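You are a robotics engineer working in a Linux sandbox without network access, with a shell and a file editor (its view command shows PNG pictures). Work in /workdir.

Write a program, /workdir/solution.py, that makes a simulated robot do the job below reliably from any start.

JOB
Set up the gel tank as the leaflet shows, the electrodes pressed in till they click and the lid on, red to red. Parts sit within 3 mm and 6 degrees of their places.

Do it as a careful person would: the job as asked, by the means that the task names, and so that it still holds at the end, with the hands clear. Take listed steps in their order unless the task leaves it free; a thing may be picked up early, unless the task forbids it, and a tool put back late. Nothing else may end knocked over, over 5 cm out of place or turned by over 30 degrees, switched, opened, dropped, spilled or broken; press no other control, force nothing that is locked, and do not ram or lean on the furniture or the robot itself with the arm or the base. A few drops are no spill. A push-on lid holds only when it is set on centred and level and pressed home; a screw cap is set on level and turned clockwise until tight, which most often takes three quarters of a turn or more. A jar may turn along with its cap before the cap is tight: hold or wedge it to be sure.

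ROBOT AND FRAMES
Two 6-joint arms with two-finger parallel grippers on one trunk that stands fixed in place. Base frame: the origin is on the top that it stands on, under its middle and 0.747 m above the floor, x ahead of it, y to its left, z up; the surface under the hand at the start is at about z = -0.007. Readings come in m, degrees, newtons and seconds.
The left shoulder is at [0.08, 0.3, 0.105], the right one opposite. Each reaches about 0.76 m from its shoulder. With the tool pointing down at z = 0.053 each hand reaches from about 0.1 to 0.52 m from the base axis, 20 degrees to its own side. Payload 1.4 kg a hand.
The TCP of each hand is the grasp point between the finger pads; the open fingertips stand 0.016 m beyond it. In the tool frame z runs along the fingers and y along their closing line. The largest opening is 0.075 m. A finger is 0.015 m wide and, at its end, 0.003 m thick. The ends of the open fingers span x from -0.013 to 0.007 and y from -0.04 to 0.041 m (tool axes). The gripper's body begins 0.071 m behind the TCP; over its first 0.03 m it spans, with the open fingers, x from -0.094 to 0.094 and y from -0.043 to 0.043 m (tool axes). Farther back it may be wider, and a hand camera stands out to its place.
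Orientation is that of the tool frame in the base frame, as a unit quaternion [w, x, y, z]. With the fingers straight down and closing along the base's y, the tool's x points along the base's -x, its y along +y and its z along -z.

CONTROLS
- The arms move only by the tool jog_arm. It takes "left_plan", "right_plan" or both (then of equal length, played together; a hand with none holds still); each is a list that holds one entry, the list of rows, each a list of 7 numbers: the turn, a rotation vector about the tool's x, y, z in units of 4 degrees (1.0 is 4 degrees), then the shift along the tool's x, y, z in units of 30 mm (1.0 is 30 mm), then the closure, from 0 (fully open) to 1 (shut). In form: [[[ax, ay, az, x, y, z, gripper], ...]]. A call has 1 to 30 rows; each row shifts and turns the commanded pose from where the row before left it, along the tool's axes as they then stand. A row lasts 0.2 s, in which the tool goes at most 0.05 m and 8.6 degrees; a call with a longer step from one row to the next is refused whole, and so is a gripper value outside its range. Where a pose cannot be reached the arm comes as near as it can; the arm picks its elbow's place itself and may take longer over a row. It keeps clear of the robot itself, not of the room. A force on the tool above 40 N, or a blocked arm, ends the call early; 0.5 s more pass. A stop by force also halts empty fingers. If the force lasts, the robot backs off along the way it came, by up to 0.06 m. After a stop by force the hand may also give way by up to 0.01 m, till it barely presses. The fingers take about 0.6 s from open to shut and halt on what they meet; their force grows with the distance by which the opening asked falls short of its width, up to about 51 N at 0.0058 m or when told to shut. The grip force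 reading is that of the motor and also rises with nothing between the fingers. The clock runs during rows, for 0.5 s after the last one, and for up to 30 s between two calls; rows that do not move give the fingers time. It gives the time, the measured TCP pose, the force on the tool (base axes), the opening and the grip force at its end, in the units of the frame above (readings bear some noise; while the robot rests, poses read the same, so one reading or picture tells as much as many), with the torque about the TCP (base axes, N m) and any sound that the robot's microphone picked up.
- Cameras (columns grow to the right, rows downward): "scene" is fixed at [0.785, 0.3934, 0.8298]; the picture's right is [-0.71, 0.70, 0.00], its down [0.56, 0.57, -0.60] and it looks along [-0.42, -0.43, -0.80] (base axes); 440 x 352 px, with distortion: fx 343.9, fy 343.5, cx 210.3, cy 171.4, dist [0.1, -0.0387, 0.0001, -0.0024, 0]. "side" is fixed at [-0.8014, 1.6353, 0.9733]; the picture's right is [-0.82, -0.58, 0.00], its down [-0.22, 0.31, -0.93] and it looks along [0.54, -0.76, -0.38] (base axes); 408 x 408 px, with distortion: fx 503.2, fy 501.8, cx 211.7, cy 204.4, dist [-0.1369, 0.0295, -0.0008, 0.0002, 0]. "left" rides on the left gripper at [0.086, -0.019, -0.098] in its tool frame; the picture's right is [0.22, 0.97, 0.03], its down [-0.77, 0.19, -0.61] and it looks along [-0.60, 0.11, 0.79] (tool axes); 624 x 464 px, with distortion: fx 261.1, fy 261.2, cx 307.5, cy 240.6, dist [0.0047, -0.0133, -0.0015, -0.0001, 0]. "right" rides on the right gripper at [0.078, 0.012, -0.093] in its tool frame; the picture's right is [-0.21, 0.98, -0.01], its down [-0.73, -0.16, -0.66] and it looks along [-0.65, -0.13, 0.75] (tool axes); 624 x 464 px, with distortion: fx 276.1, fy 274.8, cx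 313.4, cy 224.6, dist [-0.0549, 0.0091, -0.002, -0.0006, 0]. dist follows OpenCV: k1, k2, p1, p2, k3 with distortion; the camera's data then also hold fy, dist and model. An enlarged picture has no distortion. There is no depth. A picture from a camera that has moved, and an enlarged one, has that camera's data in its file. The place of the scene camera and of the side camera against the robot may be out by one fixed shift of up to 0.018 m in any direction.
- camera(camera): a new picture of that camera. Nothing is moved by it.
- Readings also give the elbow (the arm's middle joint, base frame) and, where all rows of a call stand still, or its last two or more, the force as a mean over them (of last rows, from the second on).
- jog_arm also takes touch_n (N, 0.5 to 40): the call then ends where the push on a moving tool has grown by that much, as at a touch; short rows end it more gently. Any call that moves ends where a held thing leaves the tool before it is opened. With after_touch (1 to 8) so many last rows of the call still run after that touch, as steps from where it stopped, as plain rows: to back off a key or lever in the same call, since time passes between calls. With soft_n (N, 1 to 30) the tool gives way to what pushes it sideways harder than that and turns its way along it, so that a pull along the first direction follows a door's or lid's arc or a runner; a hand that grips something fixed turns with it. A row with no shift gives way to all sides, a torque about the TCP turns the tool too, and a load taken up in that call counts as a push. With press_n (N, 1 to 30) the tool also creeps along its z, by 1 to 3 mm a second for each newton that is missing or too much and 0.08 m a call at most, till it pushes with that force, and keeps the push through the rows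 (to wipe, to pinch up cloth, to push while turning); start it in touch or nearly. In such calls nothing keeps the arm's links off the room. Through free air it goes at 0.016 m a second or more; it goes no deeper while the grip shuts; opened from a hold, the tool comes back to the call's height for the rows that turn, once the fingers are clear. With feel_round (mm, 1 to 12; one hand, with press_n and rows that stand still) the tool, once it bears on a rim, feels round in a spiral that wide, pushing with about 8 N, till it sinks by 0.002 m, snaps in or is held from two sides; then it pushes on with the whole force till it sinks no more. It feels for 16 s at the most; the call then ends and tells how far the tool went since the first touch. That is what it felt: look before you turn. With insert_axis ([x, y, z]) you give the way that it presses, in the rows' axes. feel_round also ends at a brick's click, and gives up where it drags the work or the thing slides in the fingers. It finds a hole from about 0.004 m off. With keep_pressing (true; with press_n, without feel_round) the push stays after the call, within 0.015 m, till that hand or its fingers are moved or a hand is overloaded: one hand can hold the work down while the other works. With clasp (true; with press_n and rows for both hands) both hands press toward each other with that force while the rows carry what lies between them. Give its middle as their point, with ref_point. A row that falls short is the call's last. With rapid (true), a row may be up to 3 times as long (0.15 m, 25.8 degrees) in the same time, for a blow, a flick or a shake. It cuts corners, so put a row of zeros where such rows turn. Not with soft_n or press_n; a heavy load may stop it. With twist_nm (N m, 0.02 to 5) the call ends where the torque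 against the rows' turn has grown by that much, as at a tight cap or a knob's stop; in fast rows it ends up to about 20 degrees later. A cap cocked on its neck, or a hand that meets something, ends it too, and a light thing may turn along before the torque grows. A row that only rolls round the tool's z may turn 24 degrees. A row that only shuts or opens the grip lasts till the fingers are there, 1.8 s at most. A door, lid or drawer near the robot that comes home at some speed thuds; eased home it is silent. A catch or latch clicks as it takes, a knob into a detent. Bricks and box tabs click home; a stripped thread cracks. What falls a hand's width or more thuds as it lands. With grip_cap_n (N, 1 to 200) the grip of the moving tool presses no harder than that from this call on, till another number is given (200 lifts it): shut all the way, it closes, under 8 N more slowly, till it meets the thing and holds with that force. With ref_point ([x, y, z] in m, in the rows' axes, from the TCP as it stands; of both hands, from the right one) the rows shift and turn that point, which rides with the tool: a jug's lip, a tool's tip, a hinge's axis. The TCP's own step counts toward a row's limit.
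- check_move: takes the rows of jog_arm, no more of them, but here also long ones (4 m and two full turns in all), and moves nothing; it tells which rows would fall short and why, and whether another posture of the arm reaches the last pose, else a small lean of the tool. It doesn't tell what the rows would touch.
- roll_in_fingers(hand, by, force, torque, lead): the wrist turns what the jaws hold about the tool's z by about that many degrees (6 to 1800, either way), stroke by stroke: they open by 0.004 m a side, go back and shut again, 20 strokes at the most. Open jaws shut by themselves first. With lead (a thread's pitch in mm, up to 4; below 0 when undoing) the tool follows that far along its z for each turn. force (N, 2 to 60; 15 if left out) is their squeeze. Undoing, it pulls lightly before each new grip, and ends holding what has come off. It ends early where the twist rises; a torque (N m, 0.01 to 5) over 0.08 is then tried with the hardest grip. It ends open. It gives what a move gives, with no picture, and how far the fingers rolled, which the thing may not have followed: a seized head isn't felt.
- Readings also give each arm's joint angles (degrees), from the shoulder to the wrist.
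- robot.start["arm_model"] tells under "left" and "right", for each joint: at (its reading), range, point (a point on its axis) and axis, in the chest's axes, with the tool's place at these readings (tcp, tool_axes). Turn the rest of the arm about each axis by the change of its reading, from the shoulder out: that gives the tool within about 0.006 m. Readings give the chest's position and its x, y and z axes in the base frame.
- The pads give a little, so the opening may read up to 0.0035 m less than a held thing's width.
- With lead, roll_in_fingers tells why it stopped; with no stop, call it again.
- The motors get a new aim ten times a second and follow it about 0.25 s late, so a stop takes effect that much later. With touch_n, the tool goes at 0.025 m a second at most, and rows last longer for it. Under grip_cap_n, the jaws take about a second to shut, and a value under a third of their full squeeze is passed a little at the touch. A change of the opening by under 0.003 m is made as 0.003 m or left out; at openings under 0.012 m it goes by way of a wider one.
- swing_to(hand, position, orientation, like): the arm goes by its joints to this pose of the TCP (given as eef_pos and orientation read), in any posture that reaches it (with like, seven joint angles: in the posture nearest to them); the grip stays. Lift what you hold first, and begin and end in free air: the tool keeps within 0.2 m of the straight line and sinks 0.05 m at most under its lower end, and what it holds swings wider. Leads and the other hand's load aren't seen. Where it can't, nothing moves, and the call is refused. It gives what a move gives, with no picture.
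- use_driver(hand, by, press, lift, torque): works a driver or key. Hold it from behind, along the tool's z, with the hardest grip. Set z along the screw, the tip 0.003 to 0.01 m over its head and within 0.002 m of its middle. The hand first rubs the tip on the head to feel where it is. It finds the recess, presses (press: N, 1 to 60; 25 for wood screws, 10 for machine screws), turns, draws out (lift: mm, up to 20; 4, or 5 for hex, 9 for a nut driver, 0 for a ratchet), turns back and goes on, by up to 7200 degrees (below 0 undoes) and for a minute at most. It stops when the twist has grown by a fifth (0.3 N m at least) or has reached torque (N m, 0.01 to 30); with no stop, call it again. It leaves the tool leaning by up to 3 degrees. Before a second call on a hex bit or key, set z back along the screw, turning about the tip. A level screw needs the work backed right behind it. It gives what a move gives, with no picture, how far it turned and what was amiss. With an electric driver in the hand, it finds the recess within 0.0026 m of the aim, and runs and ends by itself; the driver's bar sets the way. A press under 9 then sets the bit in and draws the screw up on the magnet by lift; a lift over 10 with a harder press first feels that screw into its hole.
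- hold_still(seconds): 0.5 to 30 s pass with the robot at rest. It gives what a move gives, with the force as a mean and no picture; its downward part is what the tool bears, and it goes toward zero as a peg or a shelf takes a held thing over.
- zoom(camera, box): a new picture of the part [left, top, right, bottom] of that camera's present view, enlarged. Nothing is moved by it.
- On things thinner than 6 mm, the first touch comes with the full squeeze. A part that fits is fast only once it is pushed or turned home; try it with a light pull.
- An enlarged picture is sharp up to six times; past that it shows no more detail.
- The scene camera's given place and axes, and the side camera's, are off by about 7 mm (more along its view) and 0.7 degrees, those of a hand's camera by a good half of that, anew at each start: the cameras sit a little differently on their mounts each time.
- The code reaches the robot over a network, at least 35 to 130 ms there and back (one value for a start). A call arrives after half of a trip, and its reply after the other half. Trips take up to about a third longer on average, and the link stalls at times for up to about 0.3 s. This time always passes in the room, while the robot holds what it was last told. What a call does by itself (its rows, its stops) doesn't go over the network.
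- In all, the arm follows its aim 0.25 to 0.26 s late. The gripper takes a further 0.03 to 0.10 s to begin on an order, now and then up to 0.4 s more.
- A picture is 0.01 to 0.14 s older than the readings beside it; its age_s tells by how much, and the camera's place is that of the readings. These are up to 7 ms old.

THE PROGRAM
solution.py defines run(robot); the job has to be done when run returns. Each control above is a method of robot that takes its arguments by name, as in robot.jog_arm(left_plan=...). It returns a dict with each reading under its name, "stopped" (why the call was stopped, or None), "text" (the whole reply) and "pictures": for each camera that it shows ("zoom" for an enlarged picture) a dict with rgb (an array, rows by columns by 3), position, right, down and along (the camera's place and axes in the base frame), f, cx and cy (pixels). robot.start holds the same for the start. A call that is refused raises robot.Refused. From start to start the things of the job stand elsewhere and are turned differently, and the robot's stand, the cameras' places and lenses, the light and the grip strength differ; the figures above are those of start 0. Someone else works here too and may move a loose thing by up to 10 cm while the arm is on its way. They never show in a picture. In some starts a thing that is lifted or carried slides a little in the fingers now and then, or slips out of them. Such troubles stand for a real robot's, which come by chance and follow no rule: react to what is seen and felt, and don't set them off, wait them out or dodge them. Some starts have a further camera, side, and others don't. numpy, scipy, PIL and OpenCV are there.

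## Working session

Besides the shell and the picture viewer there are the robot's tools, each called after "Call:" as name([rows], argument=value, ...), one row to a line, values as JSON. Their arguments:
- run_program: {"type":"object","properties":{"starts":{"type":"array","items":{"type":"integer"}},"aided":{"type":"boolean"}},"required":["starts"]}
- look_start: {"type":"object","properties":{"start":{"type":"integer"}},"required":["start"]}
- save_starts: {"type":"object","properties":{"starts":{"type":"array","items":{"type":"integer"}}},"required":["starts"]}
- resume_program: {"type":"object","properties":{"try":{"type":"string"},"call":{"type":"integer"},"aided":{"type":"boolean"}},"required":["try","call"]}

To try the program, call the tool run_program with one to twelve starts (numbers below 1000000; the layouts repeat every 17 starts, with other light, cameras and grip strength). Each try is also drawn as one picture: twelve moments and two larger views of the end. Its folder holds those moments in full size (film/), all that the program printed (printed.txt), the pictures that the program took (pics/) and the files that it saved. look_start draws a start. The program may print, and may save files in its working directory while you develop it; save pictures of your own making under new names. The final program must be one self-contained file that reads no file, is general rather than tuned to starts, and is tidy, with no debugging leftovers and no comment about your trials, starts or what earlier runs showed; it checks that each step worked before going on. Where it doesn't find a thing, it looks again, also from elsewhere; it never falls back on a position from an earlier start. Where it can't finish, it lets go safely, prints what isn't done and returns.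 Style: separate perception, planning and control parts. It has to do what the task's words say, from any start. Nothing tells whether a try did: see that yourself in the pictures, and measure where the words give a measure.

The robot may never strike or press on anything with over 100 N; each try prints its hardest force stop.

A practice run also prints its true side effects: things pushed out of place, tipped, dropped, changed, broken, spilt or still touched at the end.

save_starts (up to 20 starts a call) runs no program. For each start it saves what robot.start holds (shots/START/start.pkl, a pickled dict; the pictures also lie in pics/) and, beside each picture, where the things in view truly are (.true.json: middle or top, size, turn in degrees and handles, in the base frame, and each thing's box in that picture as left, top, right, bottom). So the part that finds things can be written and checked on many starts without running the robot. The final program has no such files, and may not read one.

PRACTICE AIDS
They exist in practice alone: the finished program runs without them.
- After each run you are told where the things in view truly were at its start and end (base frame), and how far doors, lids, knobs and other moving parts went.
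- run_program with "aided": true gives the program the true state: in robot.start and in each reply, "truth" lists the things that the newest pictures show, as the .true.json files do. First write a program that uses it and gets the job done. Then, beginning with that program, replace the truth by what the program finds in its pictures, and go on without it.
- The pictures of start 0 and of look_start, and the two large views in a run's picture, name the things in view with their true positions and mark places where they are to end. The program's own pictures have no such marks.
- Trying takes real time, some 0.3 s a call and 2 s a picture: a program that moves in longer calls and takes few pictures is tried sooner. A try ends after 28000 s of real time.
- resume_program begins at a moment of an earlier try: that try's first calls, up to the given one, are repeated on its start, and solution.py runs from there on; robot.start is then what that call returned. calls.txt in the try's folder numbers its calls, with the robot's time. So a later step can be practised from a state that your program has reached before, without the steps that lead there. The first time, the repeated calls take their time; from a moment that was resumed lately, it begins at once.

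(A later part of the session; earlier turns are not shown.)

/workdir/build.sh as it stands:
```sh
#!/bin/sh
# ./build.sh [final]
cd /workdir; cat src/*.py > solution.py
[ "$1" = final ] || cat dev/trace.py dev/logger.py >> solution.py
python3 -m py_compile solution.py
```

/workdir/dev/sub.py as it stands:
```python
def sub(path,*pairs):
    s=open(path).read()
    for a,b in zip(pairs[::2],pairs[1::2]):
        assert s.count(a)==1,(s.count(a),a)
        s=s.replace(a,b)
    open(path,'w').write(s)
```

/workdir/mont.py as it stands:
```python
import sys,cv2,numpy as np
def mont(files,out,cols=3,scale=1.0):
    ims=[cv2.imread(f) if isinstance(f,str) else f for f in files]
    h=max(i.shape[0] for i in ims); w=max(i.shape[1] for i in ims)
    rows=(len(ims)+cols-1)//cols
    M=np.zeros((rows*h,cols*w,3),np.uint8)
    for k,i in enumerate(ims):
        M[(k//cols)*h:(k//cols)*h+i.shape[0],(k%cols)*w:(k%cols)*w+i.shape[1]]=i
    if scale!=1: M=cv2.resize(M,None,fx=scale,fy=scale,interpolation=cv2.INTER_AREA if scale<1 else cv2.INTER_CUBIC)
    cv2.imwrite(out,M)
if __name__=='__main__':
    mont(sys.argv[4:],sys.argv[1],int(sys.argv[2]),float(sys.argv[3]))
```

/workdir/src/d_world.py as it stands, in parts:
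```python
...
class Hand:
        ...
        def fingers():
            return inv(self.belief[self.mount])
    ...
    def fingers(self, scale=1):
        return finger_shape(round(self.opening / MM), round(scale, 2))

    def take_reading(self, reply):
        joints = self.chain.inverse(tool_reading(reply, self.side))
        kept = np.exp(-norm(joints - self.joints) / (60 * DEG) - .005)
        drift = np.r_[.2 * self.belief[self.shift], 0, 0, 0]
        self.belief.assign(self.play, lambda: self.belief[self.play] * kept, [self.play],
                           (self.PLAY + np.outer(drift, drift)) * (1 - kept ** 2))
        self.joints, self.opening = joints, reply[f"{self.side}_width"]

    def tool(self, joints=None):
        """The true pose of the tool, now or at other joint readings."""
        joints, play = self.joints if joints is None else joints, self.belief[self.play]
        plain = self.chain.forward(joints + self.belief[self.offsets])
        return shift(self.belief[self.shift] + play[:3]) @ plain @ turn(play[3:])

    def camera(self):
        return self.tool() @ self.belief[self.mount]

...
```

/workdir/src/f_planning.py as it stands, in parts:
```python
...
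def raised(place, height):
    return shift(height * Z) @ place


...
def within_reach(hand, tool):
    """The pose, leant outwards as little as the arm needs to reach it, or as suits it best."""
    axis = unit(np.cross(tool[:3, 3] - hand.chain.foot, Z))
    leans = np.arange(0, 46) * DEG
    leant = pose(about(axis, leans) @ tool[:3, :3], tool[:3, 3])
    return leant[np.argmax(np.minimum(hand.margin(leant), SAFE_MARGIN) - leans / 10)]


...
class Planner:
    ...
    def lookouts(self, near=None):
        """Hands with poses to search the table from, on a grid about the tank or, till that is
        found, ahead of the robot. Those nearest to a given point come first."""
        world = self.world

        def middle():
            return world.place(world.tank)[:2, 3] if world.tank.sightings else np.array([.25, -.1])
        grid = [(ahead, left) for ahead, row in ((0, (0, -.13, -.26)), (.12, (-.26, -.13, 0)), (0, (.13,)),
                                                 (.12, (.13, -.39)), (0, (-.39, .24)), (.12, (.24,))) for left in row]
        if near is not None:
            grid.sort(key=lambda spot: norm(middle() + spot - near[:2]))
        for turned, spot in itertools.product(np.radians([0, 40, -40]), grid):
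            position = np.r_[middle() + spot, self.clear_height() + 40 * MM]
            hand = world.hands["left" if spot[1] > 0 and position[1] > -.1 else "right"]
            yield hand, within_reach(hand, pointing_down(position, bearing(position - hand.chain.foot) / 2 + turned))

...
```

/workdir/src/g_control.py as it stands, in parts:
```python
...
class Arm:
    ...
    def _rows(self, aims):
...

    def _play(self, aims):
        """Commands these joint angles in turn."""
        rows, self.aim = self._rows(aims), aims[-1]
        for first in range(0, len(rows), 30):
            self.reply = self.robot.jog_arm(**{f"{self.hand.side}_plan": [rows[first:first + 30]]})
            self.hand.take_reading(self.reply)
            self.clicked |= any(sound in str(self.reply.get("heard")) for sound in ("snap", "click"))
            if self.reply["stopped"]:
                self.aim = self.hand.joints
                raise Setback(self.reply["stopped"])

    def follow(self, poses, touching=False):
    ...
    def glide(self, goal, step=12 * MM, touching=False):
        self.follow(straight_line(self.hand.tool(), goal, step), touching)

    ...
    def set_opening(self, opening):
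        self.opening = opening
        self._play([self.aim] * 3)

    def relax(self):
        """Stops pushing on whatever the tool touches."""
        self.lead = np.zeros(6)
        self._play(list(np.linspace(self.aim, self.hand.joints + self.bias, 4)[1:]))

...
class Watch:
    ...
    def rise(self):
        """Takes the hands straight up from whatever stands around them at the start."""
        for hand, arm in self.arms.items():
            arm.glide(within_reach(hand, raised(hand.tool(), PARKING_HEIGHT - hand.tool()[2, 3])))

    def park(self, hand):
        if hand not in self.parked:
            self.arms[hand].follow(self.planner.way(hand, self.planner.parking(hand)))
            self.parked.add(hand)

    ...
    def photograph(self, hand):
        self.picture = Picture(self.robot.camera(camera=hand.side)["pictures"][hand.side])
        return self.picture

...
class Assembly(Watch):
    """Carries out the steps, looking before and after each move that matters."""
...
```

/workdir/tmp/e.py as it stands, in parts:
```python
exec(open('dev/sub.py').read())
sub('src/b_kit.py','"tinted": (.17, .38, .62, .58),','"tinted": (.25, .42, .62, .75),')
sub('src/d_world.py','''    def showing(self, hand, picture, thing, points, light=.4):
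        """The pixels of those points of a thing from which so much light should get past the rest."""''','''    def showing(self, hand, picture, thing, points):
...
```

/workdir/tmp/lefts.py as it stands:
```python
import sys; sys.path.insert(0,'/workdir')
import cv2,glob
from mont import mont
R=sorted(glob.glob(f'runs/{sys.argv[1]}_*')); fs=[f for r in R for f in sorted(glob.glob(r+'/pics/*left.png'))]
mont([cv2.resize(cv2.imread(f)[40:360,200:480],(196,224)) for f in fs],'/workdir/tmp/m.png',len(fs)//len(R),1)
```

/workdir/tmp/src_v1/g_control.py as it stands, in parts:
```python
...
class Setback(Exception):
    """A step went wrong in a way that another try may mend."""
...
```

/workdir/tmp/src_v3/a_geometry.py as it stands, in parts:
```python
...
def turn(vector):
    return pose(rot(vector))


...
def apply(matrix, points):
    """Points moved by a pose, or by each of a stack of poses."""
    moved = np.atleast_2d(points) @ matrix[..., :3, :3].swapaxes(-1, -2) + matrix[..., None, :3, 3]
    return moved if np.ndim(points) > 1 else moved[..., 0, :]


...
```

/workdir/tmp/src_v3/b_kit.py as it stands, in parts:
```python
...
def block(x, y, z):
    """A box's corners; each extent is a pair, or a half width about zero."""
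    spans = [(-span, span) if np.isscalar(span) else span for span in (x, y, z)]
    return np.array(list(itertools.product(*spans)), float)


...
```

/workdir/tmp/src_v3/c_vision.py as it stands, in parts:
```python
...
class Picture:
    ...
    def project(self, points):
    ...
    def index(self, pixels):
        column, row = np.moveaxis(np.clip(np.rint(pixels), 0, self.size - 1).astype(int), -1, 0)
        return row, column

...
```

Call:
run_program(starts=[29,46,97], aided=true)

```text
start 29: the program ran to its end; ended at 27 s after 14 calls; force stops 0; side effects: none; picture: runs/016_start29/film.png
truly, at the start (base frame, m): gel tray middle [0.395, -0.274, 0.021], turned -88.0 degrees; casting gate middle [0.396, -0.501, 0.022], turned 110.0 degrees; casting gate middle [0.421, -0.536, 0.022], turned 86.0 degrees; blue gel comb middle [0.278, -0.485, 0.023], turned -85.0 degrees; green gel comb middle [0.271, -0.397, 0.023], turned 95.0 degrees; orange gel comb middle [0.282, -0.421, 0.02], turned 99.0 degrees; gel tank lid middle [0.365, 0.029, 0.027], turned 95.0 degrees; black electrode middle [0.237, 0.03, 0.035], turned -85.0 degrees; red electrode middle [0.242, -0.033, 0.035], turned 95.0 degrees; teal lab t-shirt middle [0.288, 0.311, 0.04], its own corners (two of the hem, then the upper outer ends) [[0.307, 0.405, -0.006], [0.291, 0.372, -0.006], [0.224, 0.399, 0.021], [0.237, 0.391, 0.013]], the middle of its top edge [0.27, 0.26, 0.075], 13% lying open; gel tank leaflet middle [0.566, 0.102, 0.125], turned -84.0 degrees; luer adapter middle [0.364, 0.343, -0.167], turned -85.0 degrees; luer adapter middle [0.417, 0.348, -0.167], turned -85.0 degrees; port stopper middle [0.475, 0.352, -0.168], turned -85.0 degrees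; gel tank middle [0.264, -0.217, 0.024], turned -85.0 degrees; gel tank kit board middle [0.317, -0.213, 0.008], turned -85.0 degrees
truly, at the end (base frame, m): gel tray middle [0.395, -0.274, 0.021], turned -88.0 degrees; casting gate middle [0.396, -0.501, 0.022], turned 110.0 degrees; casting gate middle [0.421, -0.536, 0.022], turned 86.0 degrees; blue gel comb middle [0.278, -0.485, 0.023], turned -85.0 degrees; green gel comb middle [0.271, -0.397, 0.023], turned 95.0 degrees; orange gel comb middle [0.282, -0.421, 0.02], turned 99.0 degrees; gel tank lid middle [0.365, 0.029, 0.027], turned 95.0 degrees; black electrode middle [0.237, 0.03, 0.035], turned -85.0 degrees; red electrode middle [0.242, -0.033, 0.035], turned 95.0 degrees; teal lab t-shirt middle [0.301, 0.305, 0.03], its own corners (two of the hem, then the upper outer ends) [[0.307, 0.407, -0.006], [0.291, 0.372, -0.006], [0.217, 0.397, 0.027], [0.282, 0.408, 0.006]], the middle of its top edge [0.266, 0.263, 0.064], 15% lying open; gel tank leaflet middle [0.566, 0.102, 0.125], turned -84.0 degrees; gel tank middle [0.264, -0.217, 0.024], turned -85.0 degrees; luer adapter middle [0.364, 0.343, -0.167], turned -85.0 degrees; luer adapter middle [0.417, 0.348, -0.167], turned -85.0 degrees; port stopper middle [0.475, 0.352, -0.168], turned -85.0 degrees; gel tank kit board middle [0.317, -0.213, 0.008], turned -85.0 degrees
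[0.3898, 0.1479]  [0.3902, 0.1475]  [0.3911, 0.1476]  [0.3903, 0.1483]  [0.3903, 0.1482]  [0.3909, 0.1472]  [0.3881, 0.1928]

start 46: the program ran to its end; ended at 28 s after 14 calls; force stops 0; side effects: none; picture: runs/016_start46/film.png
truly, at the start (base frame, m): gel tray middle [0.395, -0.274, 0.021], turned -88.0 degrees; casting gate middle [0.396, -0.501, 0.022], turned 110.0 degrees; casting gate middle [0.421, -0.536, 0.022], turned 86.0 degrees; blue gel comb middle [0.278, -0.485, 0.023], turned -85.0 degrees; green gel comb middle [0.271, -0.397, 0.023], turned 95.0 degrees; orange gel comb middle [0.282, -0.421, 0.02], turned 99.0 degrees; gel tank lid middle [0.365, 0.029, 0.027], turned 95.0 degrees; black electrode middle [0.237, 0.03, 0.035], turned -85.0 degrees; red electrode middle [0.242, -0.033, 0.035], turned 95.0 degrees; teal lab t-shirt middle [0.293, 0.314, 0.04], its own corners (two of the hem, then the upper outer ends) [[0.307, 0.406, -0.006], [0.291, 0.372, -0.006], [0.225, 0.399, 0.02], [0.26, 0.414, 0.023]], the middle of its top edge [0.273, 0.261, 0.076], 14% lying open; gel tank leaflet middle [0.566, 0.102, 0.125], turned -84.0 degrees; gel tank middle [0.264, -0.217, 0.024], turned -85.0 degrees; gel tank kit board middle [0.317, -0.213, 0.008], turned -85.0 degrees; vacuum manifold kit board middle [0.472, 0.045, -0.182], turned -85.0 degrees
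truly, at the end (base frame, m): gel tray middle [0.395, -0.274, 0.021], turned -88.0 degrees; casting gate middle [0.396, -0.501, 0.022], turned 110.0 degrees; casting gate middle [0.421, -0.536, 0.022], turned 86.0 degrees; blue gel comb middle [0.278, -0.485, 0.023], turned -85.0 degrees; green gel comb middle [0.271, -0.397, 0.023], turned 95.0 degrees; orange gel comb middle [0.282, -0.421, 0.02], turned 99.0 degrees; gel tank lid middle [0.365, 0.029, 0.027], turned 95.0 degrees; black electrode middle [0.237, 0.03, 0.035], turned -85.0 degrees; red electrode middle [0.242, -0.033, 0.035], turned 95.0 degrees; teal lab t-shirt middle [0.302, 0.312, 0.031], its own corners (two of the hem, then the upper outer ends) [[0.307, 0.407, -0.006], [0.291, 0.372, -0.006], [0.222, 0.397, 0.023], [0.291, 0.428, 0.012]], the middle of its top edge [0.278, 0.258, 0.07], 15% lying open; gel tank leaflet middle [0.566, 0.102, 0.125], turned -84.0 degrees; gel tank middle [0.264, -0.217, 0.024], turned -85.0 degrees; gel tank kit board middle [0.317, -0.213, 0.008], turned -85.0 degrees
[0.3913, 0.1474]  [0.3918, 0.1479]  [0.3918, 0.1475]  [0.3907, 0.148]  [0.3906, 0.1479]  [0.391, 0.146]  [0.3864, 0.1902]

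start 97: the program ran to its end; ended at 27 s after 14 calls; force stops 0; side effects: none; picture: runs/016_start97/film.png
truly, at the start (base frame, m): gel tray middle [0.395, -0.274, 0.021], turned -88.0 degrees; casting gate middle [0.396, -0.501, 0.022], turned 110.0 degrees; casting gate middle [0.421, -0.536, 0.022], turned 86.0 degrees; blue gel comb middle [0.278, -0.485, 0.023], turned -85.0 degrees; green gel comb middle [0.271, -0.397, 0.023], turned 95.0 degrees; orange gel comb middle [0.282, -0.421, 0.02], turned 99.0 degrees; gel tank lid middle [0.365, 0.029, 0.027], turned 95.0 degrees; black electrode middle [0.237, 0.03, 0.035], turned -85.0 degrees; red electrode middle [0.242, -0.033, 0.035], turned 95.0 degrees; teal lab t-shirt middle [0.289, 0.309, 0.039], its own corners (two of the hem, then the upper outer ends) [[0.307, 0.405, -0.006], [0.291, 0.372, -0.006], [0.224, 0.398, 0.022], [0.246, 0.396, 0.014]], the middle of its top edge [0.275, 0.253, 0.071], 14% lying open; gel tank leaflet middle [0.566, 0.102, 0.125], turned -84.0 degrees; gel tank middle [0.264, -0.217, 0.024], turned -85.0 degrees; gel tank kit board middle [0.317, -0.213, 0.008], turned -85.0 degrees
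truly, at the end (base frame, m): gel tray middle [0.395, -0.274, 0.021], turned -88.0 degrees; casting gate middle [0.396, -0.501, 0.022], turned 110.0 degrees; casting gate middle [0.421, -0.536, 0.022], turned 86.0 degrees; blue gel comb middle [0.278, -0.485, 0.023], turned -85.0 degrees; green gel comb middle [0.271, -0.397, 0.023], turned 95.0 degrees; orange gel comb middle [0.282, -0.421, 0.02], turned 99.0 degrees; gel tank lid middle [0.365, 0.029, 0.027], turned 95.0 degrees; black electrode middle [0.237, 0.03, 0.035], turned -85.0 degrees; red electrode middle [0.242, -0.033, 0.035], turned 95.0 degrees; teal lab t-shirt middle [0.303, 0.304, 0.031], its own corners (two of the hem, then the upper outer ends) [[0.307, 0.407, -0.006], [0.291, 0.373, -0.006], [0.222, 0.396, 0.026], [0.279, 0.406, 0.049]], the middle of its top edge [0.278, 0.248, 0.066], 15% lying open; gel tank leaflet middle [0.566, 0.102, 0.125], turned -84.0 degrees; gel tank middle [0.264, -0.217, 0.024], turned -85.0 degrees; gel tank kit board middle [0.317, -0.213, 0.008], turned -85.0 degrees
[0.3905, 0.148]  [0.3915, 0.1485]  [0.3913, 0.148]  [0.3909, 0.1487]  [0.3914, 0.1481]  [0.3908, 0.1469]  [0.3882, 0.1917]
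```

```bash
cd /workdir && python3 tmp/lefts.py 016
```

```text
(no output)
```

View /workdir/tmp/m.png

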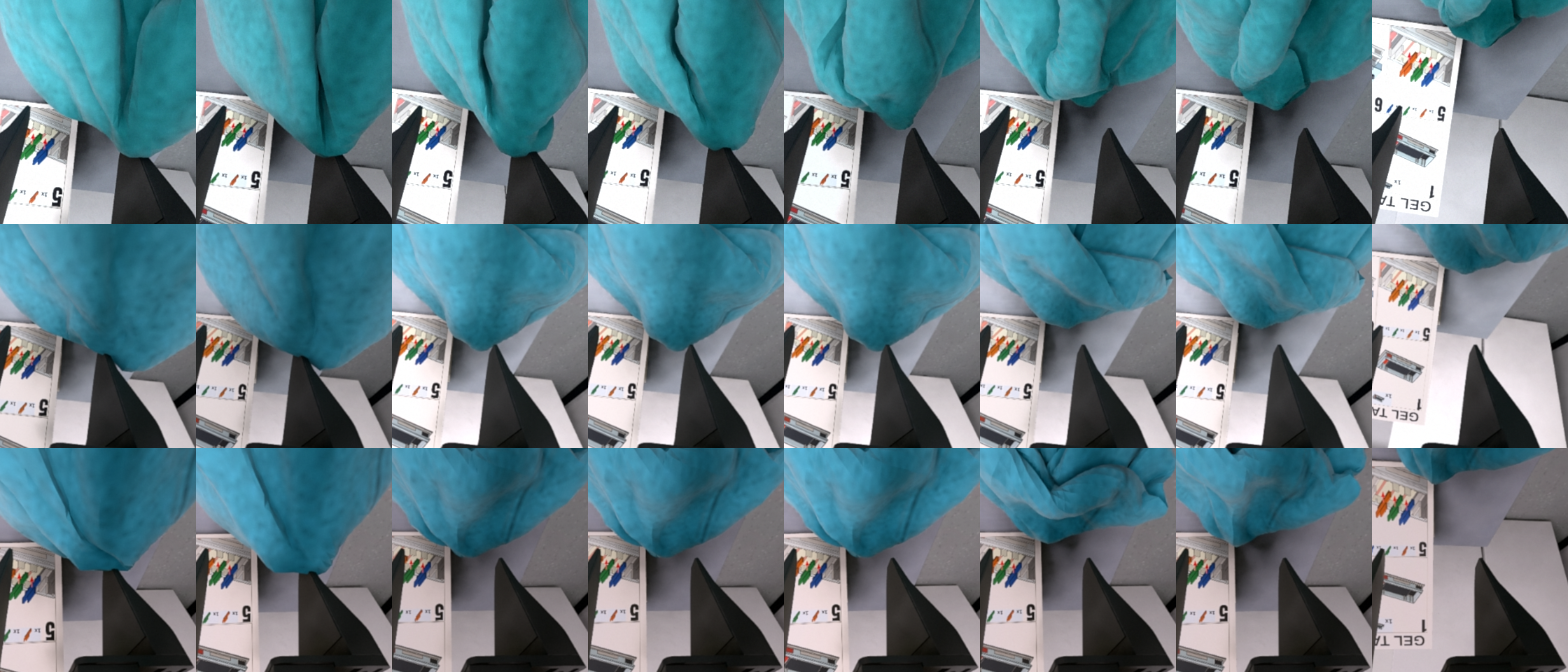

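```bash
cd /workdir && export OMP_NUM_THREADS=1; python3 - <<'E'
exec(open('dev/sub.py').read())
sub('src/d_world.py','''    def take_reading(self, reply):''','''    def seems_snagged(self, picture):
        """Whether the picture shows something of a strong colour right against a fingertip."""
        tips = apply(inv(self.belief[self.mount]), block(4, self.opening / MM / 2, (14, 19)) * MM)
        _, saturation, brightness = picture.hsv[picture.index(picture.project(tips))].T
        return ((saturation > .35) & (brightness > .25)).any()

    def take_reading(self, reply):''')
sub('src/g_control.py','''        """Takes the hands straight up from whatever stands around them at the start."""
        for hand, arm in self.arms.items():
            arm.glide(''','''        """Takes the hands straight up from where they start, once no cloth hangs on their fingers."""
        for hand, arm in self.arms.items():
            arm.glide(within_reach(hand, raised(hand.tool(), 30 * MM)))
            for way in BOTH * 3:
                if not hand.seems_snagged(self.photograph(hand)):
                    break
                arm.wriggle(way * 100 * DEG)
            arm.glide(''',
'''    def relax(self):''','''    def wriggle(self, angle):
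        """Rolls the shut fingers to and fro, then spreads them and rolls back."""
        stops = [self.hand.tool() @ turn(share * angle * Z) for share in (0, 1, 0, -1)]
        self.opening = 0
        self.follow(stops[1:])
        self.set_opening(self.WIDEST)
        self.follow(stops[:1])

    def relax(self):''')
sub('src/f_planning.py','''            hand = world.hands["left" if spot[1] > 0 and position[1] > -.1 else "right"]''','''            hand = world.hands["left" if spot[1] > 0 and position[1] > -.05 else "right"]''')
E
./build.sh final; cat >> solution.py <<'E'
def run(robot):
    a=Assembly(robot); a.rise(); [a.park(h) for h in a.arms]; robot.camera(camera='left')
E
```

```text
(no output)
```

Call:
run_program(starts=[29,46,97,10], aided=true)

```text
start 29: the program ran to its end; ended at 99 s after 38 calls; force stops 0; side effects: ts shirt was pushed out of place; ts shirt is still touched; picture: runs/017_start29/film.png
truly, at the start (base frame, m): gel tray middle [0.395, -0.274, 0.021], turned -88.0 degrees; casting gate middle [0.396, -0.501, 0.022], turned 110.0 degrees; casting gate middle [0.421, -0.536, 0.022], turned 86.0 degrees; blue gel comb middle [0.278, -0.485, 0.023], turned -85.0 degrees; green gel comb middle [0.271, -0.397, 0.023], turned 95.0 degrees; orange gel comb middle [0.282, -0.421, 0.02], turned 99.0 degrees; gel tank lid middle [0.365, 0.029, 0.027], turned 95.0 degrees; black electrode middle [0.237, 0.03, 0.035], turned -85.0 degrees; red electrode middle [0.242, -0.033, 0.035], turned 95.0 degrees; teal lab t-shirt middle [0.288, 0.311, 0.04], its own corners (two of the hem, then the upper outer ends) [[0.307, 0.405, -0.006], [0.291, 0.372, -0.006], [0.224, 0.399, 0.021], [0.237, 0.391, 0.013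]], the middle of its top edge [0.27, 0.26, 0.075], 13% lying open; gel tank leaflet middle [0.566, 0.102, 0.125], turned -84.0 degrees; luer adapter middle [0.364, 0.343, -0.167], turned -85.0 degrees; luer adapter middle [0.417, 0.348, -0.167], turned -85.0 degrees; port stopper middle [0.475, 0.352, -0.168], turned -85.0 degrees; gel tank middle [0.264, -0.217, 0.024], turned -85.0 degrees; gel tank kit board middle [0.317, -0.213, 0.008], turned -85.0 degrees
truly, at the end (base frame, m): gel tray middle [0.395, -0.274, 0.021], turned -88.0 degrees; casting gate middle [0.396, -0.501, 0.022], turned 110.0 degrees; casting gate middle [0.421, -0.536, 0.022], turned 86.0 degrees; blue gel comb middle [0.278, -0.485, 0.023], turned -85.0 degrees; green gel comb middle [0.271, -0.397, 0.023], turned 95.0 degrees; orange gel comb middle [0.282, -0.421, 0.02], turned 99.0 degrees; gel tank lid middle [0.365, 0.029, 0.027], turned 95.0 degrees; black electrode middle [0.237, 0.03, 0.035], turned -85.0 degrees; red electrode middle [0.242, -0.033, 0.035], turned 95.0 degrees; teal lab t-shirt middle [0.281, 0.315, 0.064], its own corners (two of the hem, then the upper outer ends) [[0.307, 0.407, -0.006], [0.291, 0.372, -0.006], [0.191, 0.4, 0.021], [0.241, 0.396, 0.062]], the middle of its top edge [0.226, 0.305, 0.066], 12% lying open; gel tank middle [0.264, -0.217, 0.024], turned -85.0 degrees; gel tank kit board middle [0.317, -0.213, 0.008], turned -85.0 degrees; gel tank leaflet middle [0.566, 0.102, 0.125], turned -84.0 degrees; luer adapter middle [0.364, 0.343, -0.167], turned -85.0 degrees; luer adapter middle [0.417, 0.348, -0.167], turned -85.0 degrees

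start 46: the program ran to its end; ended at 58 s after 24 calls; force stops 0; side effects: none; picture: runs/017_start46/film.png
truly, at the start (base frame, m): gel tray middle [0.395, -0.274, 0.021], turned -88.0 degrees; casting gate middle [0.396, -0.501, 0.022], turned 110.0 degrees; casting gate middle [0.421, -0.536, 0.022], turned 86.0 degrees; blue gel comb middle [0.278, -0.485, 0.023], turned -85.0 degrees; green gel comb middle [0.271, -0.397, 0.023], turned 95.0 degrees; orange gel comb middle [0.282, -0.421, 0.02], turned 99.0 degrees; gel tank lid middle [0.365, 0.029, 0.027], turned 95.0 degrees; black electrode middle [0.237, 0.03, 0.035], turned -85.0 degrees; red electrode middle [0.242, -0.033, 0.035], turned 95.0 degrees; teal lab t-shirt middle [0.293, 0.314, 0.04], its own corners (two of the hem, then the upper outer ends) [[0.307, 0.406, -0.006], [0.291, 0.372, -0.006], [0.225, 0.399, 0.02], [0.26, 0.414, 0.023]], the middle of its top edge [0.273, 0.261, 0.076], 14% lying open; gel tank leaflet middle [0.566, 0.102, 0.125], turned -84.0 degrees; gel tank middle [0.264, -0.217, 0.024], turned -85.0 degrees; gel tank kit board middle [0.317, -0.213, 0.008], turned -85.0 degrees; vacuum manifold kit board middle [0.472, 0.045, -0.182], turned -85.0 degrees
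truly, at the end (base frame, m): gel tray middle [0.395, -0.274, 0.021], turned -88.0 degrees; casting gate middle [0.396, -0.501, 0.022], turned 110.0 degrees; casting gate middle [0.421, -0.536, 0.022], turned 86.0 degrees; blue gel comb middle [0.278, -0.485, 0.023], turned -85.0 degrees; green gel comb middle [0.271, -0.397, 0.023], turned 95.0 degrees; orange gel comb middle [0.282, -0.421, 0.02], turned 99.0 degrees; gel tank lid middle [0.365, 0.029, 0.027], turned 95.0 degrees; black electrode middle [0.237, 0.03, 0.035], turned -85.0 degrees; red electrode middle [0.242, -0.033, 0.035], turned 95.0 degrees; teal lab t-shirt middle [0.307, 0.305, 0.033], its own corners (two of the hem, then the upper outer ends) [[0.308, 0.408, -0.006], [0.291, 0.372, -0.006], [0.222, 0.397, 0.026], [0.296, 0.422, 0.047]], the middle of its top edge [0.27, 0.258, 0.067], 15% lying open; gel tank middle [0.264, -0.217, 0.024], turned -85.0 degrees; gel tank kit board middle [0.317, -0.213, 0.008], turned -85.0 degrees; gel tank leaflet middle [0.566, 0.102, 0.125], turned -84.0 degrees

start 97: the program ran to its end; ended at 100 s after 38 calls; force stops 0; side effects: none; picture: runs/017_start97/film.png
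truly, at the start (base frame, m): gel tray middle [0.395, -0.274, 0.021], turned -88.0 degrees; casting gate middle [0.396, -0.501, 0.022], turned 110.0 degrees; casting gate middle [0.421, -0.536, 0.022], turned 86.0 degrees; blue gel comb middle [0.278, -0.485, 0.023], turned -85.0 degrees; green gel comb middle [0.271, -0.397, 0.023], turned 95.0 degrees; orange gel comb middle [0.282, -0.421, 0.02], turned 99.0 degrees; gel tank lid middle [0.365, 0.029, 0.027], turned 95.0 degrees; black electrode middle [0.237, 0.03, 0.035], turned -85.0 degrees; red electrode middle [0.242, -0.033, 0.035], turned 95.0 degrees; teal lab t-shirt middle [0.289, 0.309, 0.039], its own corners (two of the hem, then the upper outer ends) [[0.307, 0.405, -0.006], [0.291, 0.372, -0.006], [0.224, 0.398, 0.022], [0.246, 0.396, 0.014]], the middle of its top edge [0.275, 0.253, 0.071], 14% lying open; gel tank leaflet middle [0.566, 0.102, 0.125], turned -84.0 degrees; gel tank middle [0.264, -0.217, 0.024], turned -85.0 degrees; gel tank kit board middle [0.317, -0.213, 0.008], turned -85.0 degrees
truly, at the end (base frame, m): gel tray middle [0.395, -0.274, 0.021], turned -88.0 degrees; casting gate middle [0.396, -0.501, 0.022], turned 110.0 degrees; casting gate middle [0.421, -0.536, 0.022], turned 86.0 degrees; blue gel comb middle [0.278, -0.485, 0.023], turned -85.0 degrees; green gel comb middle [0.271, -0.397, 0.023], turned 95.0 degrees; orange gel comb middle [0.282, -0.421, 0.02], turned 99.0 degrees; gel tank lid middle [0.365, 0.029, 0.027], turned 95.0 degrees; black electrode middle [0.237, 0.03, 0.035], turned -85.0 degrees; red electrode middle [0.242, -0.033, 0.035], turned 95.0 degrees; teal lab t-shirt middle [0.3, 0.305, 0.034], its own corners (two of the hem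, then the upper outer ends) [[0.307, 0.407, -0.006], [0.291, 0.373, -0.006], [0.22, 0.397, 0.027], [0.268, 0.404, 0.036]], the middle of its top edge [0.272, 0.25, 0.062], 15% lying open; gel tank middle [0.264, -0.217, 0.024], turned -85.0 degrees; gel tank kit board middle [0.317, -0.213, 0.008], turned -85.0 degrees; gel tank leaflet middle [0.566, 0.102, 0.125], turned -84.0 degrees

start 10: the program ran to its end; ended at 14 s after 9 calls; force stops 0; side effects: none; picture: runs/017_start10/film.png
truly, at the start (base frame, m): gel tray middle [0.425, -0.218, 0.027], turned 70.0 degrees; casting gate middle [0.391, -0.401, 0.028], turned 104.0 degrees; casting gate middle [0.377, -0.432, 0.028], turned 94.0 degrees; blue gel comb middle [0.259, -0.407, 0.029], turned -87.0 degrees; green gel comb middle [0.254, -0.324, 0.029], turned 93.0 degrees; orange gel comb middle [0.246, -0.354, 0.026], turned -100.0 degrees; gel tank lid middle [0.353, 0.078, 0.033], turned 93.0 degrees; black electrode middle [0.232, 0.083, 0.04], turned -87.0 degrees; red electrode middle [0.235, 0.023, 0.04], turned 93.0 degrees; teal lab t-shirt middle [0.27, 0.368, 0.045], its own corners (two of the hem, then the upper outer ends) [[0.306, 0.468, 0.001], [0.29, 0.436, 0.001], [0.225, 0.463, 0.03], [0.239, 0.462, 0.004]], the middle of its top edge [0.251, 0.307, 0.077], 13% lying open; gel tank leaflet middle [0.539, 0.166, 0.132], turned -81.0 degrees; gel tank kit board middle [0.302, -0.15, 0.015], turned -87.0 degrees; gel tank middle [0.251, -0.152, 0.03], turned -87.0 degrees
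truly, at the end (base frame, m): gel tray middle [0.425, -0.218, 0.027], turned 70.0 degrees; casting gate middle [0.391, -0.401, 0.028], turned 104.0 degrees; casting gate middle [0.377, -0.432, 0.028], turned 94.0 degrees; blue gel comb middle [0.259, -0.407, 0.029], turned -87.0 degrees; green gel comb middle [0.254, -0.324, 0.029], turned 93.0 degrees; orange gel comb middle [0.246, -0.354, 0.026], turned -100.0 degrees; gel tank lid middle [0.353, 0.078, 0.033], turned 93.0 degrees; black electrode middle [0.232, 0.083, 0.04], turned -87.0 degrees; red electrode middle [0.235, 0.023, 0.04], turned 93.0 degrees; teal lab t-shirt middle [0.27, 0.368, 0.045], its own corners (two of the hem, then the upper outer ends) [[0.306, 0.468, 0.001], [0.29, 0.436, 0.001], [0.225, 0.463, 0.03], [0.239, 0.462, 0.004]], the middle of its top edge [0.251, 0.307, 0.077], 13% lying open; gel tank middle [0.251, -0.152, 0.03], turned -87.0 degrees; gel tank kit board middle [0.302, -0.15, 0.015], turned -87.0 degrees; gel tank leaflet middle [0.539, 0.166, 0.132], turned -81.0 degrees
```

```bash
cd /workdir && export OMP_NUM_THREADS=1; python3 - <<'E'
exec(open('dev/sub.py').read())
s=open('src/g_control.py').read()
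a=s.index('    def wriggle'); b=s.index('    def relax')
s=s[:a]+'''    def wriggle(self, way):
        """Briskly rolls the shut fingers to and fro, spreads them, and rolls back."""
        strokes = ((way, 1), (-way, 1), (-way, 1), (0, 0), (way, 0))
        self._send([[0, 0, 5 * roll, 0, 0, 0, closure] for roll, closure in strokes for _ in range(5)])

'''+s[b:]
open('src/g_control.py','w').write(s)
sub('src/g_control.py','arm.wriggle(way * 100 * DEG)','arm.wriggle(-way)',
'''    def _play(self, aims):
        """Commands these joint angles in turn."""
        rows, self.aim = self._rows(aims), aims[-1]
        for first in range(0, len(rows), 30):
            self.reply = self.robot.jog_arm(**{f"{self.hand.side}_plan": [rows[first:first + 30]]})
            self.hand.take_reading(self.reply)
            self.clicked |= any(sound in str(self.reply.get("heard")) for sound in ("snap", "click"))
            if self.reply["stopped"]:
                self.aim = self.hand.joints
                raise Setback(self.reply["stopped"])
''','''    def _send(self, rows):
        self.reply = self.robot.jog_arm(**{f"{self.hand.side}_plan": [rows]})
        self.hand.take_reading(self.reply)
        self.clicked |= any(sound in str(self.reply.get("heard")) for sound in ("snap", "click"))
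        if self.reply["stopped"]:
            self.aim = self.hand.joints
            raise Setback(self.reply["stopped"])

    def _play(self, aims):
        """Commands these joint angles in turn."""
        rows, self.aim = self._rows(aims), aims[-1]
        for first in range(0, len(rows), 30):
            self._send(rows[first:first + 30])
''')
E
./build.sh final; cat >> solution.py <<'E'
def run(robot):
    a=Assembly(robot); a.rise(); [a.park(h) for h in a.arms]; robot.camera(camera='left')
E
```

```text
(no output)
```

Call:
run_program(starts=[29,114], aided=true)

```text
start 29: the program ran to its end; ended at 52 s after 20 calls; force stops 0; side effects: none; picture: runs/018_start29/film.png
truly, at the start (base frame, m): gel tray middle [0.395, -0.274, 0.021], turned -88.0 degrees; casting gate middle [0.396, -0.501, 0.022], turned 110.0 degrees; casting gate middle [0.421, -0.536, 0.022], turned 86.0 degrees; blue gel comb middle [0.278, -0.485, 0.023], turned -85.0 degrees; green gel comb middle [0.271, -0.397, 0.023], turned 95.0 degrees; orange gel comb middle [0.282, -0.421, 0.02], turned 99.0 degrees; gel tank lid middle [0.365, 0.029, 0.027], turned 95.0 degrees; black electrode middle [0.237, 0.03, 0.035], turned -85.0 degrees; red electrode middle [0.242, -0.033, 0.035], turned 95.0 degrees; teal lab t-shirt middle [0.288, 0.311, 0.04], its own corners (two of the hem, then the upper outer ends) [[0.307, 0.405, -0.006], [0.291, 0.372, -0.006], [0.224, 0.399, 0.021], [0.237, 0.391, 0.013]], the middle of its top edge [0.27, 0.26, 0.075], 13% lying open; gel tank leaflet middle [0.566, 0.102, 0.125], turned -84.0 degrees; luer adapter middle [0.364, 0.343, -0.167], turned -85.0 degrees; luer adapter middle [0.417, 0.348, -0.167],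 turned -85.0 degrees; port stopper middle [0.475, 0.352, -0.168], turned -85.0 degrees; gel tank middle [0.264, -0.217, 0.024], turned -85.0 degrees; gel tank kit board middle [0.317, -0.213, 0.008], turned -85.0 degrees
truly, at the end (base frame, m): gel tray middle [0.395, -0.274, 0.021], turned -88.0 degrees; casting gate middle [0.396, -0.501, 0.022], turned 110.0 degrees; casting gate middle [0.421, -0.536, 0.022], turned 86.0 degrees; blue gel comb middle [0.278, -0.485, 0.023], turned -85.0 degrees; green gel comb middle [0.271, -0.397, 0.023], turned 95.0 degrees; orange gel comb middle [0.282, -0.421, 0.02], turned 99.0 degrees; gel tank lid middle [0.365, 0.029, 0.027], turned 95.0 degrees; black electrode middle [0.237, 0.03, 0.035], turned -85.0 degrees; red electrode middle [0.242, -0.033, 0.035], turned 95.0 degrees; teal lab t-shirt middle [0.311, 0.305, 0.031], its own corners (two of the hem, then the upper outer ends) [[0.308, 0.408, -0.006], [0.291, 0.372, -0.006], [0.219, 0.396, 0.027], [0.295, 0.386, 0.055]], the middle of its top edge [0.271, 0.269, 0.068], 15% lying open; gel tank middle [0.264, -0.217, 0.024], turned -85.0 degrees; gel tank kit board middle [0.317, -0.213, 0.008], turned -85.0 degrees; gel tank leaflet middle [0.566, 0.102, 0.125], turned -84.0 degrees; luer adapter middle [0.364, 0.343, -0.167], turned -85.0 degrees; luer adapter middle [0.417, 0.348, -0.167], turned -85.0 degrees

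start 114: the program ran to its end; ended at 28 s after 13 calls; force stops 0; side effects: none; picture: runs/018_start114/film.png
truly, at the start (base frame, m): gel tray middle [0.395, -0.274, 0.021], turned -88.0 degrees; casting gate middle [0.396, -0.501, 0.022], turned 110.0 degrees; casting gate middle [0.421, -0.536, 0.022], turned 86.0 degrees; blue gel comb middle [0.278, -0.485, 0.023], turned -85.0 degrees; green gel comb middle [0.271, -0.397, 0.023], turned 95.0 degrees; orange gel comb middle [0.282, -0.421, 0.02], turned 99.0 degrees; gel tank lid middle [0.365, 0.029, 0.027], turned 95.0 degrees; black electrode middle [0.237, 0.03, 0.035], turned -85.0 degrees; red electrode middle [0.242, -0.033, 0.035], turned 95.0 degrees; teal lab t-shirt middle [0.29, 0.311, 0.038], its own corners (two of the hem, then the upper outer ends) [[0.307, 0.405, -0.006], [0.291, 0.372, -0.006], [0.222, 0.398, 0.023], [0.242, 0.395, 0.011]], the middle of its top edge [0.278, 0.256, 0.072], 14% lying open; gel tank leaflet middle [0.566, 0.102, 0.125], turned -84.0 degrees; gel tank middle [0.264, -0.217, 0.024], turned -85.0 degrees; gel tank kit board middle [0.317, -0.213, 0.008], turned -85.0 degrees; manifold base middle [0.538, 0.042, -0.151], turned -85.0 degrees; vacuum manifold kit board middle [0.472, 0.045, -0.182], turned -85.0 degrees
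truly, at the end (base frame, m): gel tray middle [0.395, -0.274, 0.021], turned -88.0 degrees; casting gate middle [0.396, -0.501, 0.022], turned 110.0 degrees; casting gate middle [0.421, -0.536, 0.022], turned 86.0 degrees; blue gel comb middle [0.278, -0.485, 0.023], turned -85.0 degrees; green gel comb middle [0.271, -0.397, 0.023], turned 95.0 degrees; orange gel comb middle [0.282, -0.421, 0.02], turned 99.0 degrees; gel tank lid middle [0.365, 0.029, 0.027], turned 95.0 degrees; black electrode middle [0.237, 0.03, 0.035], turned -85.0 degrees; red electrode middle [0.242, -0.033, 0.035], turned 95.0 degrees; teal lab t-shirt middle [0.295, 0.307, 0.037], its own corners (two of the hem, then the upper outer ends) [[0.307, 0.406, -0.006], [0.291, 0.372, -0.006], [0.223, 0.397, 0.025], [0.29, 0.427, 0.006]], the middle of its top edge [0.279, 0.249, 0.068], 14% lying open; gel tank middle [0.264, -0.217, 0.024], turned -85.0 degrees; gel tank kit board middle [0.317, -0.213, 0.008], turned -85.0 degrees; gel tank leaflet middle [0.566, 0.102, 0.125], turned -84.0 degrees
```

```bash
cd /workdir && python3 tmp/lefts.py 018
```

```text
(no output)
```

View /workdir/tmp/m.png

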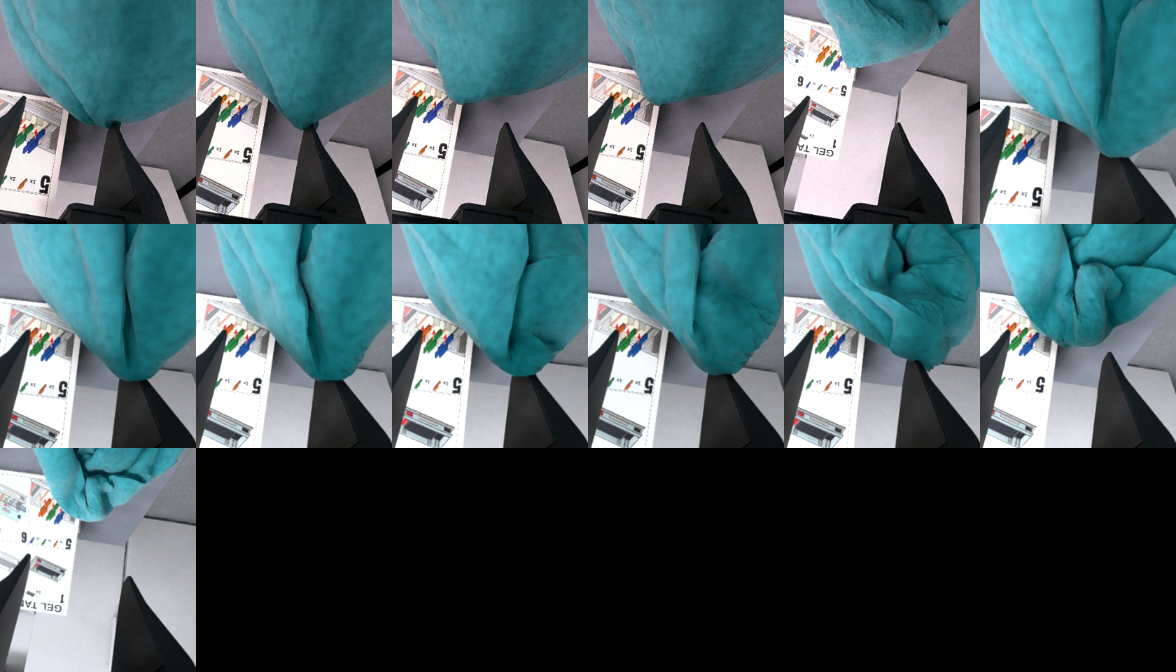

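```bash
cd /workdir && export OMP_NUM_THREADS=1; python3 - <<'E'
exec(open('dev/sub.py').read())
sub('src/g_control.py','for way in BOTH * 3:','for way in BOTH * 5:')
sub('src/d_world.py','(brightness > .25)','(brightness > .2)')
E
./build.sh
```

```text
(no output)
```

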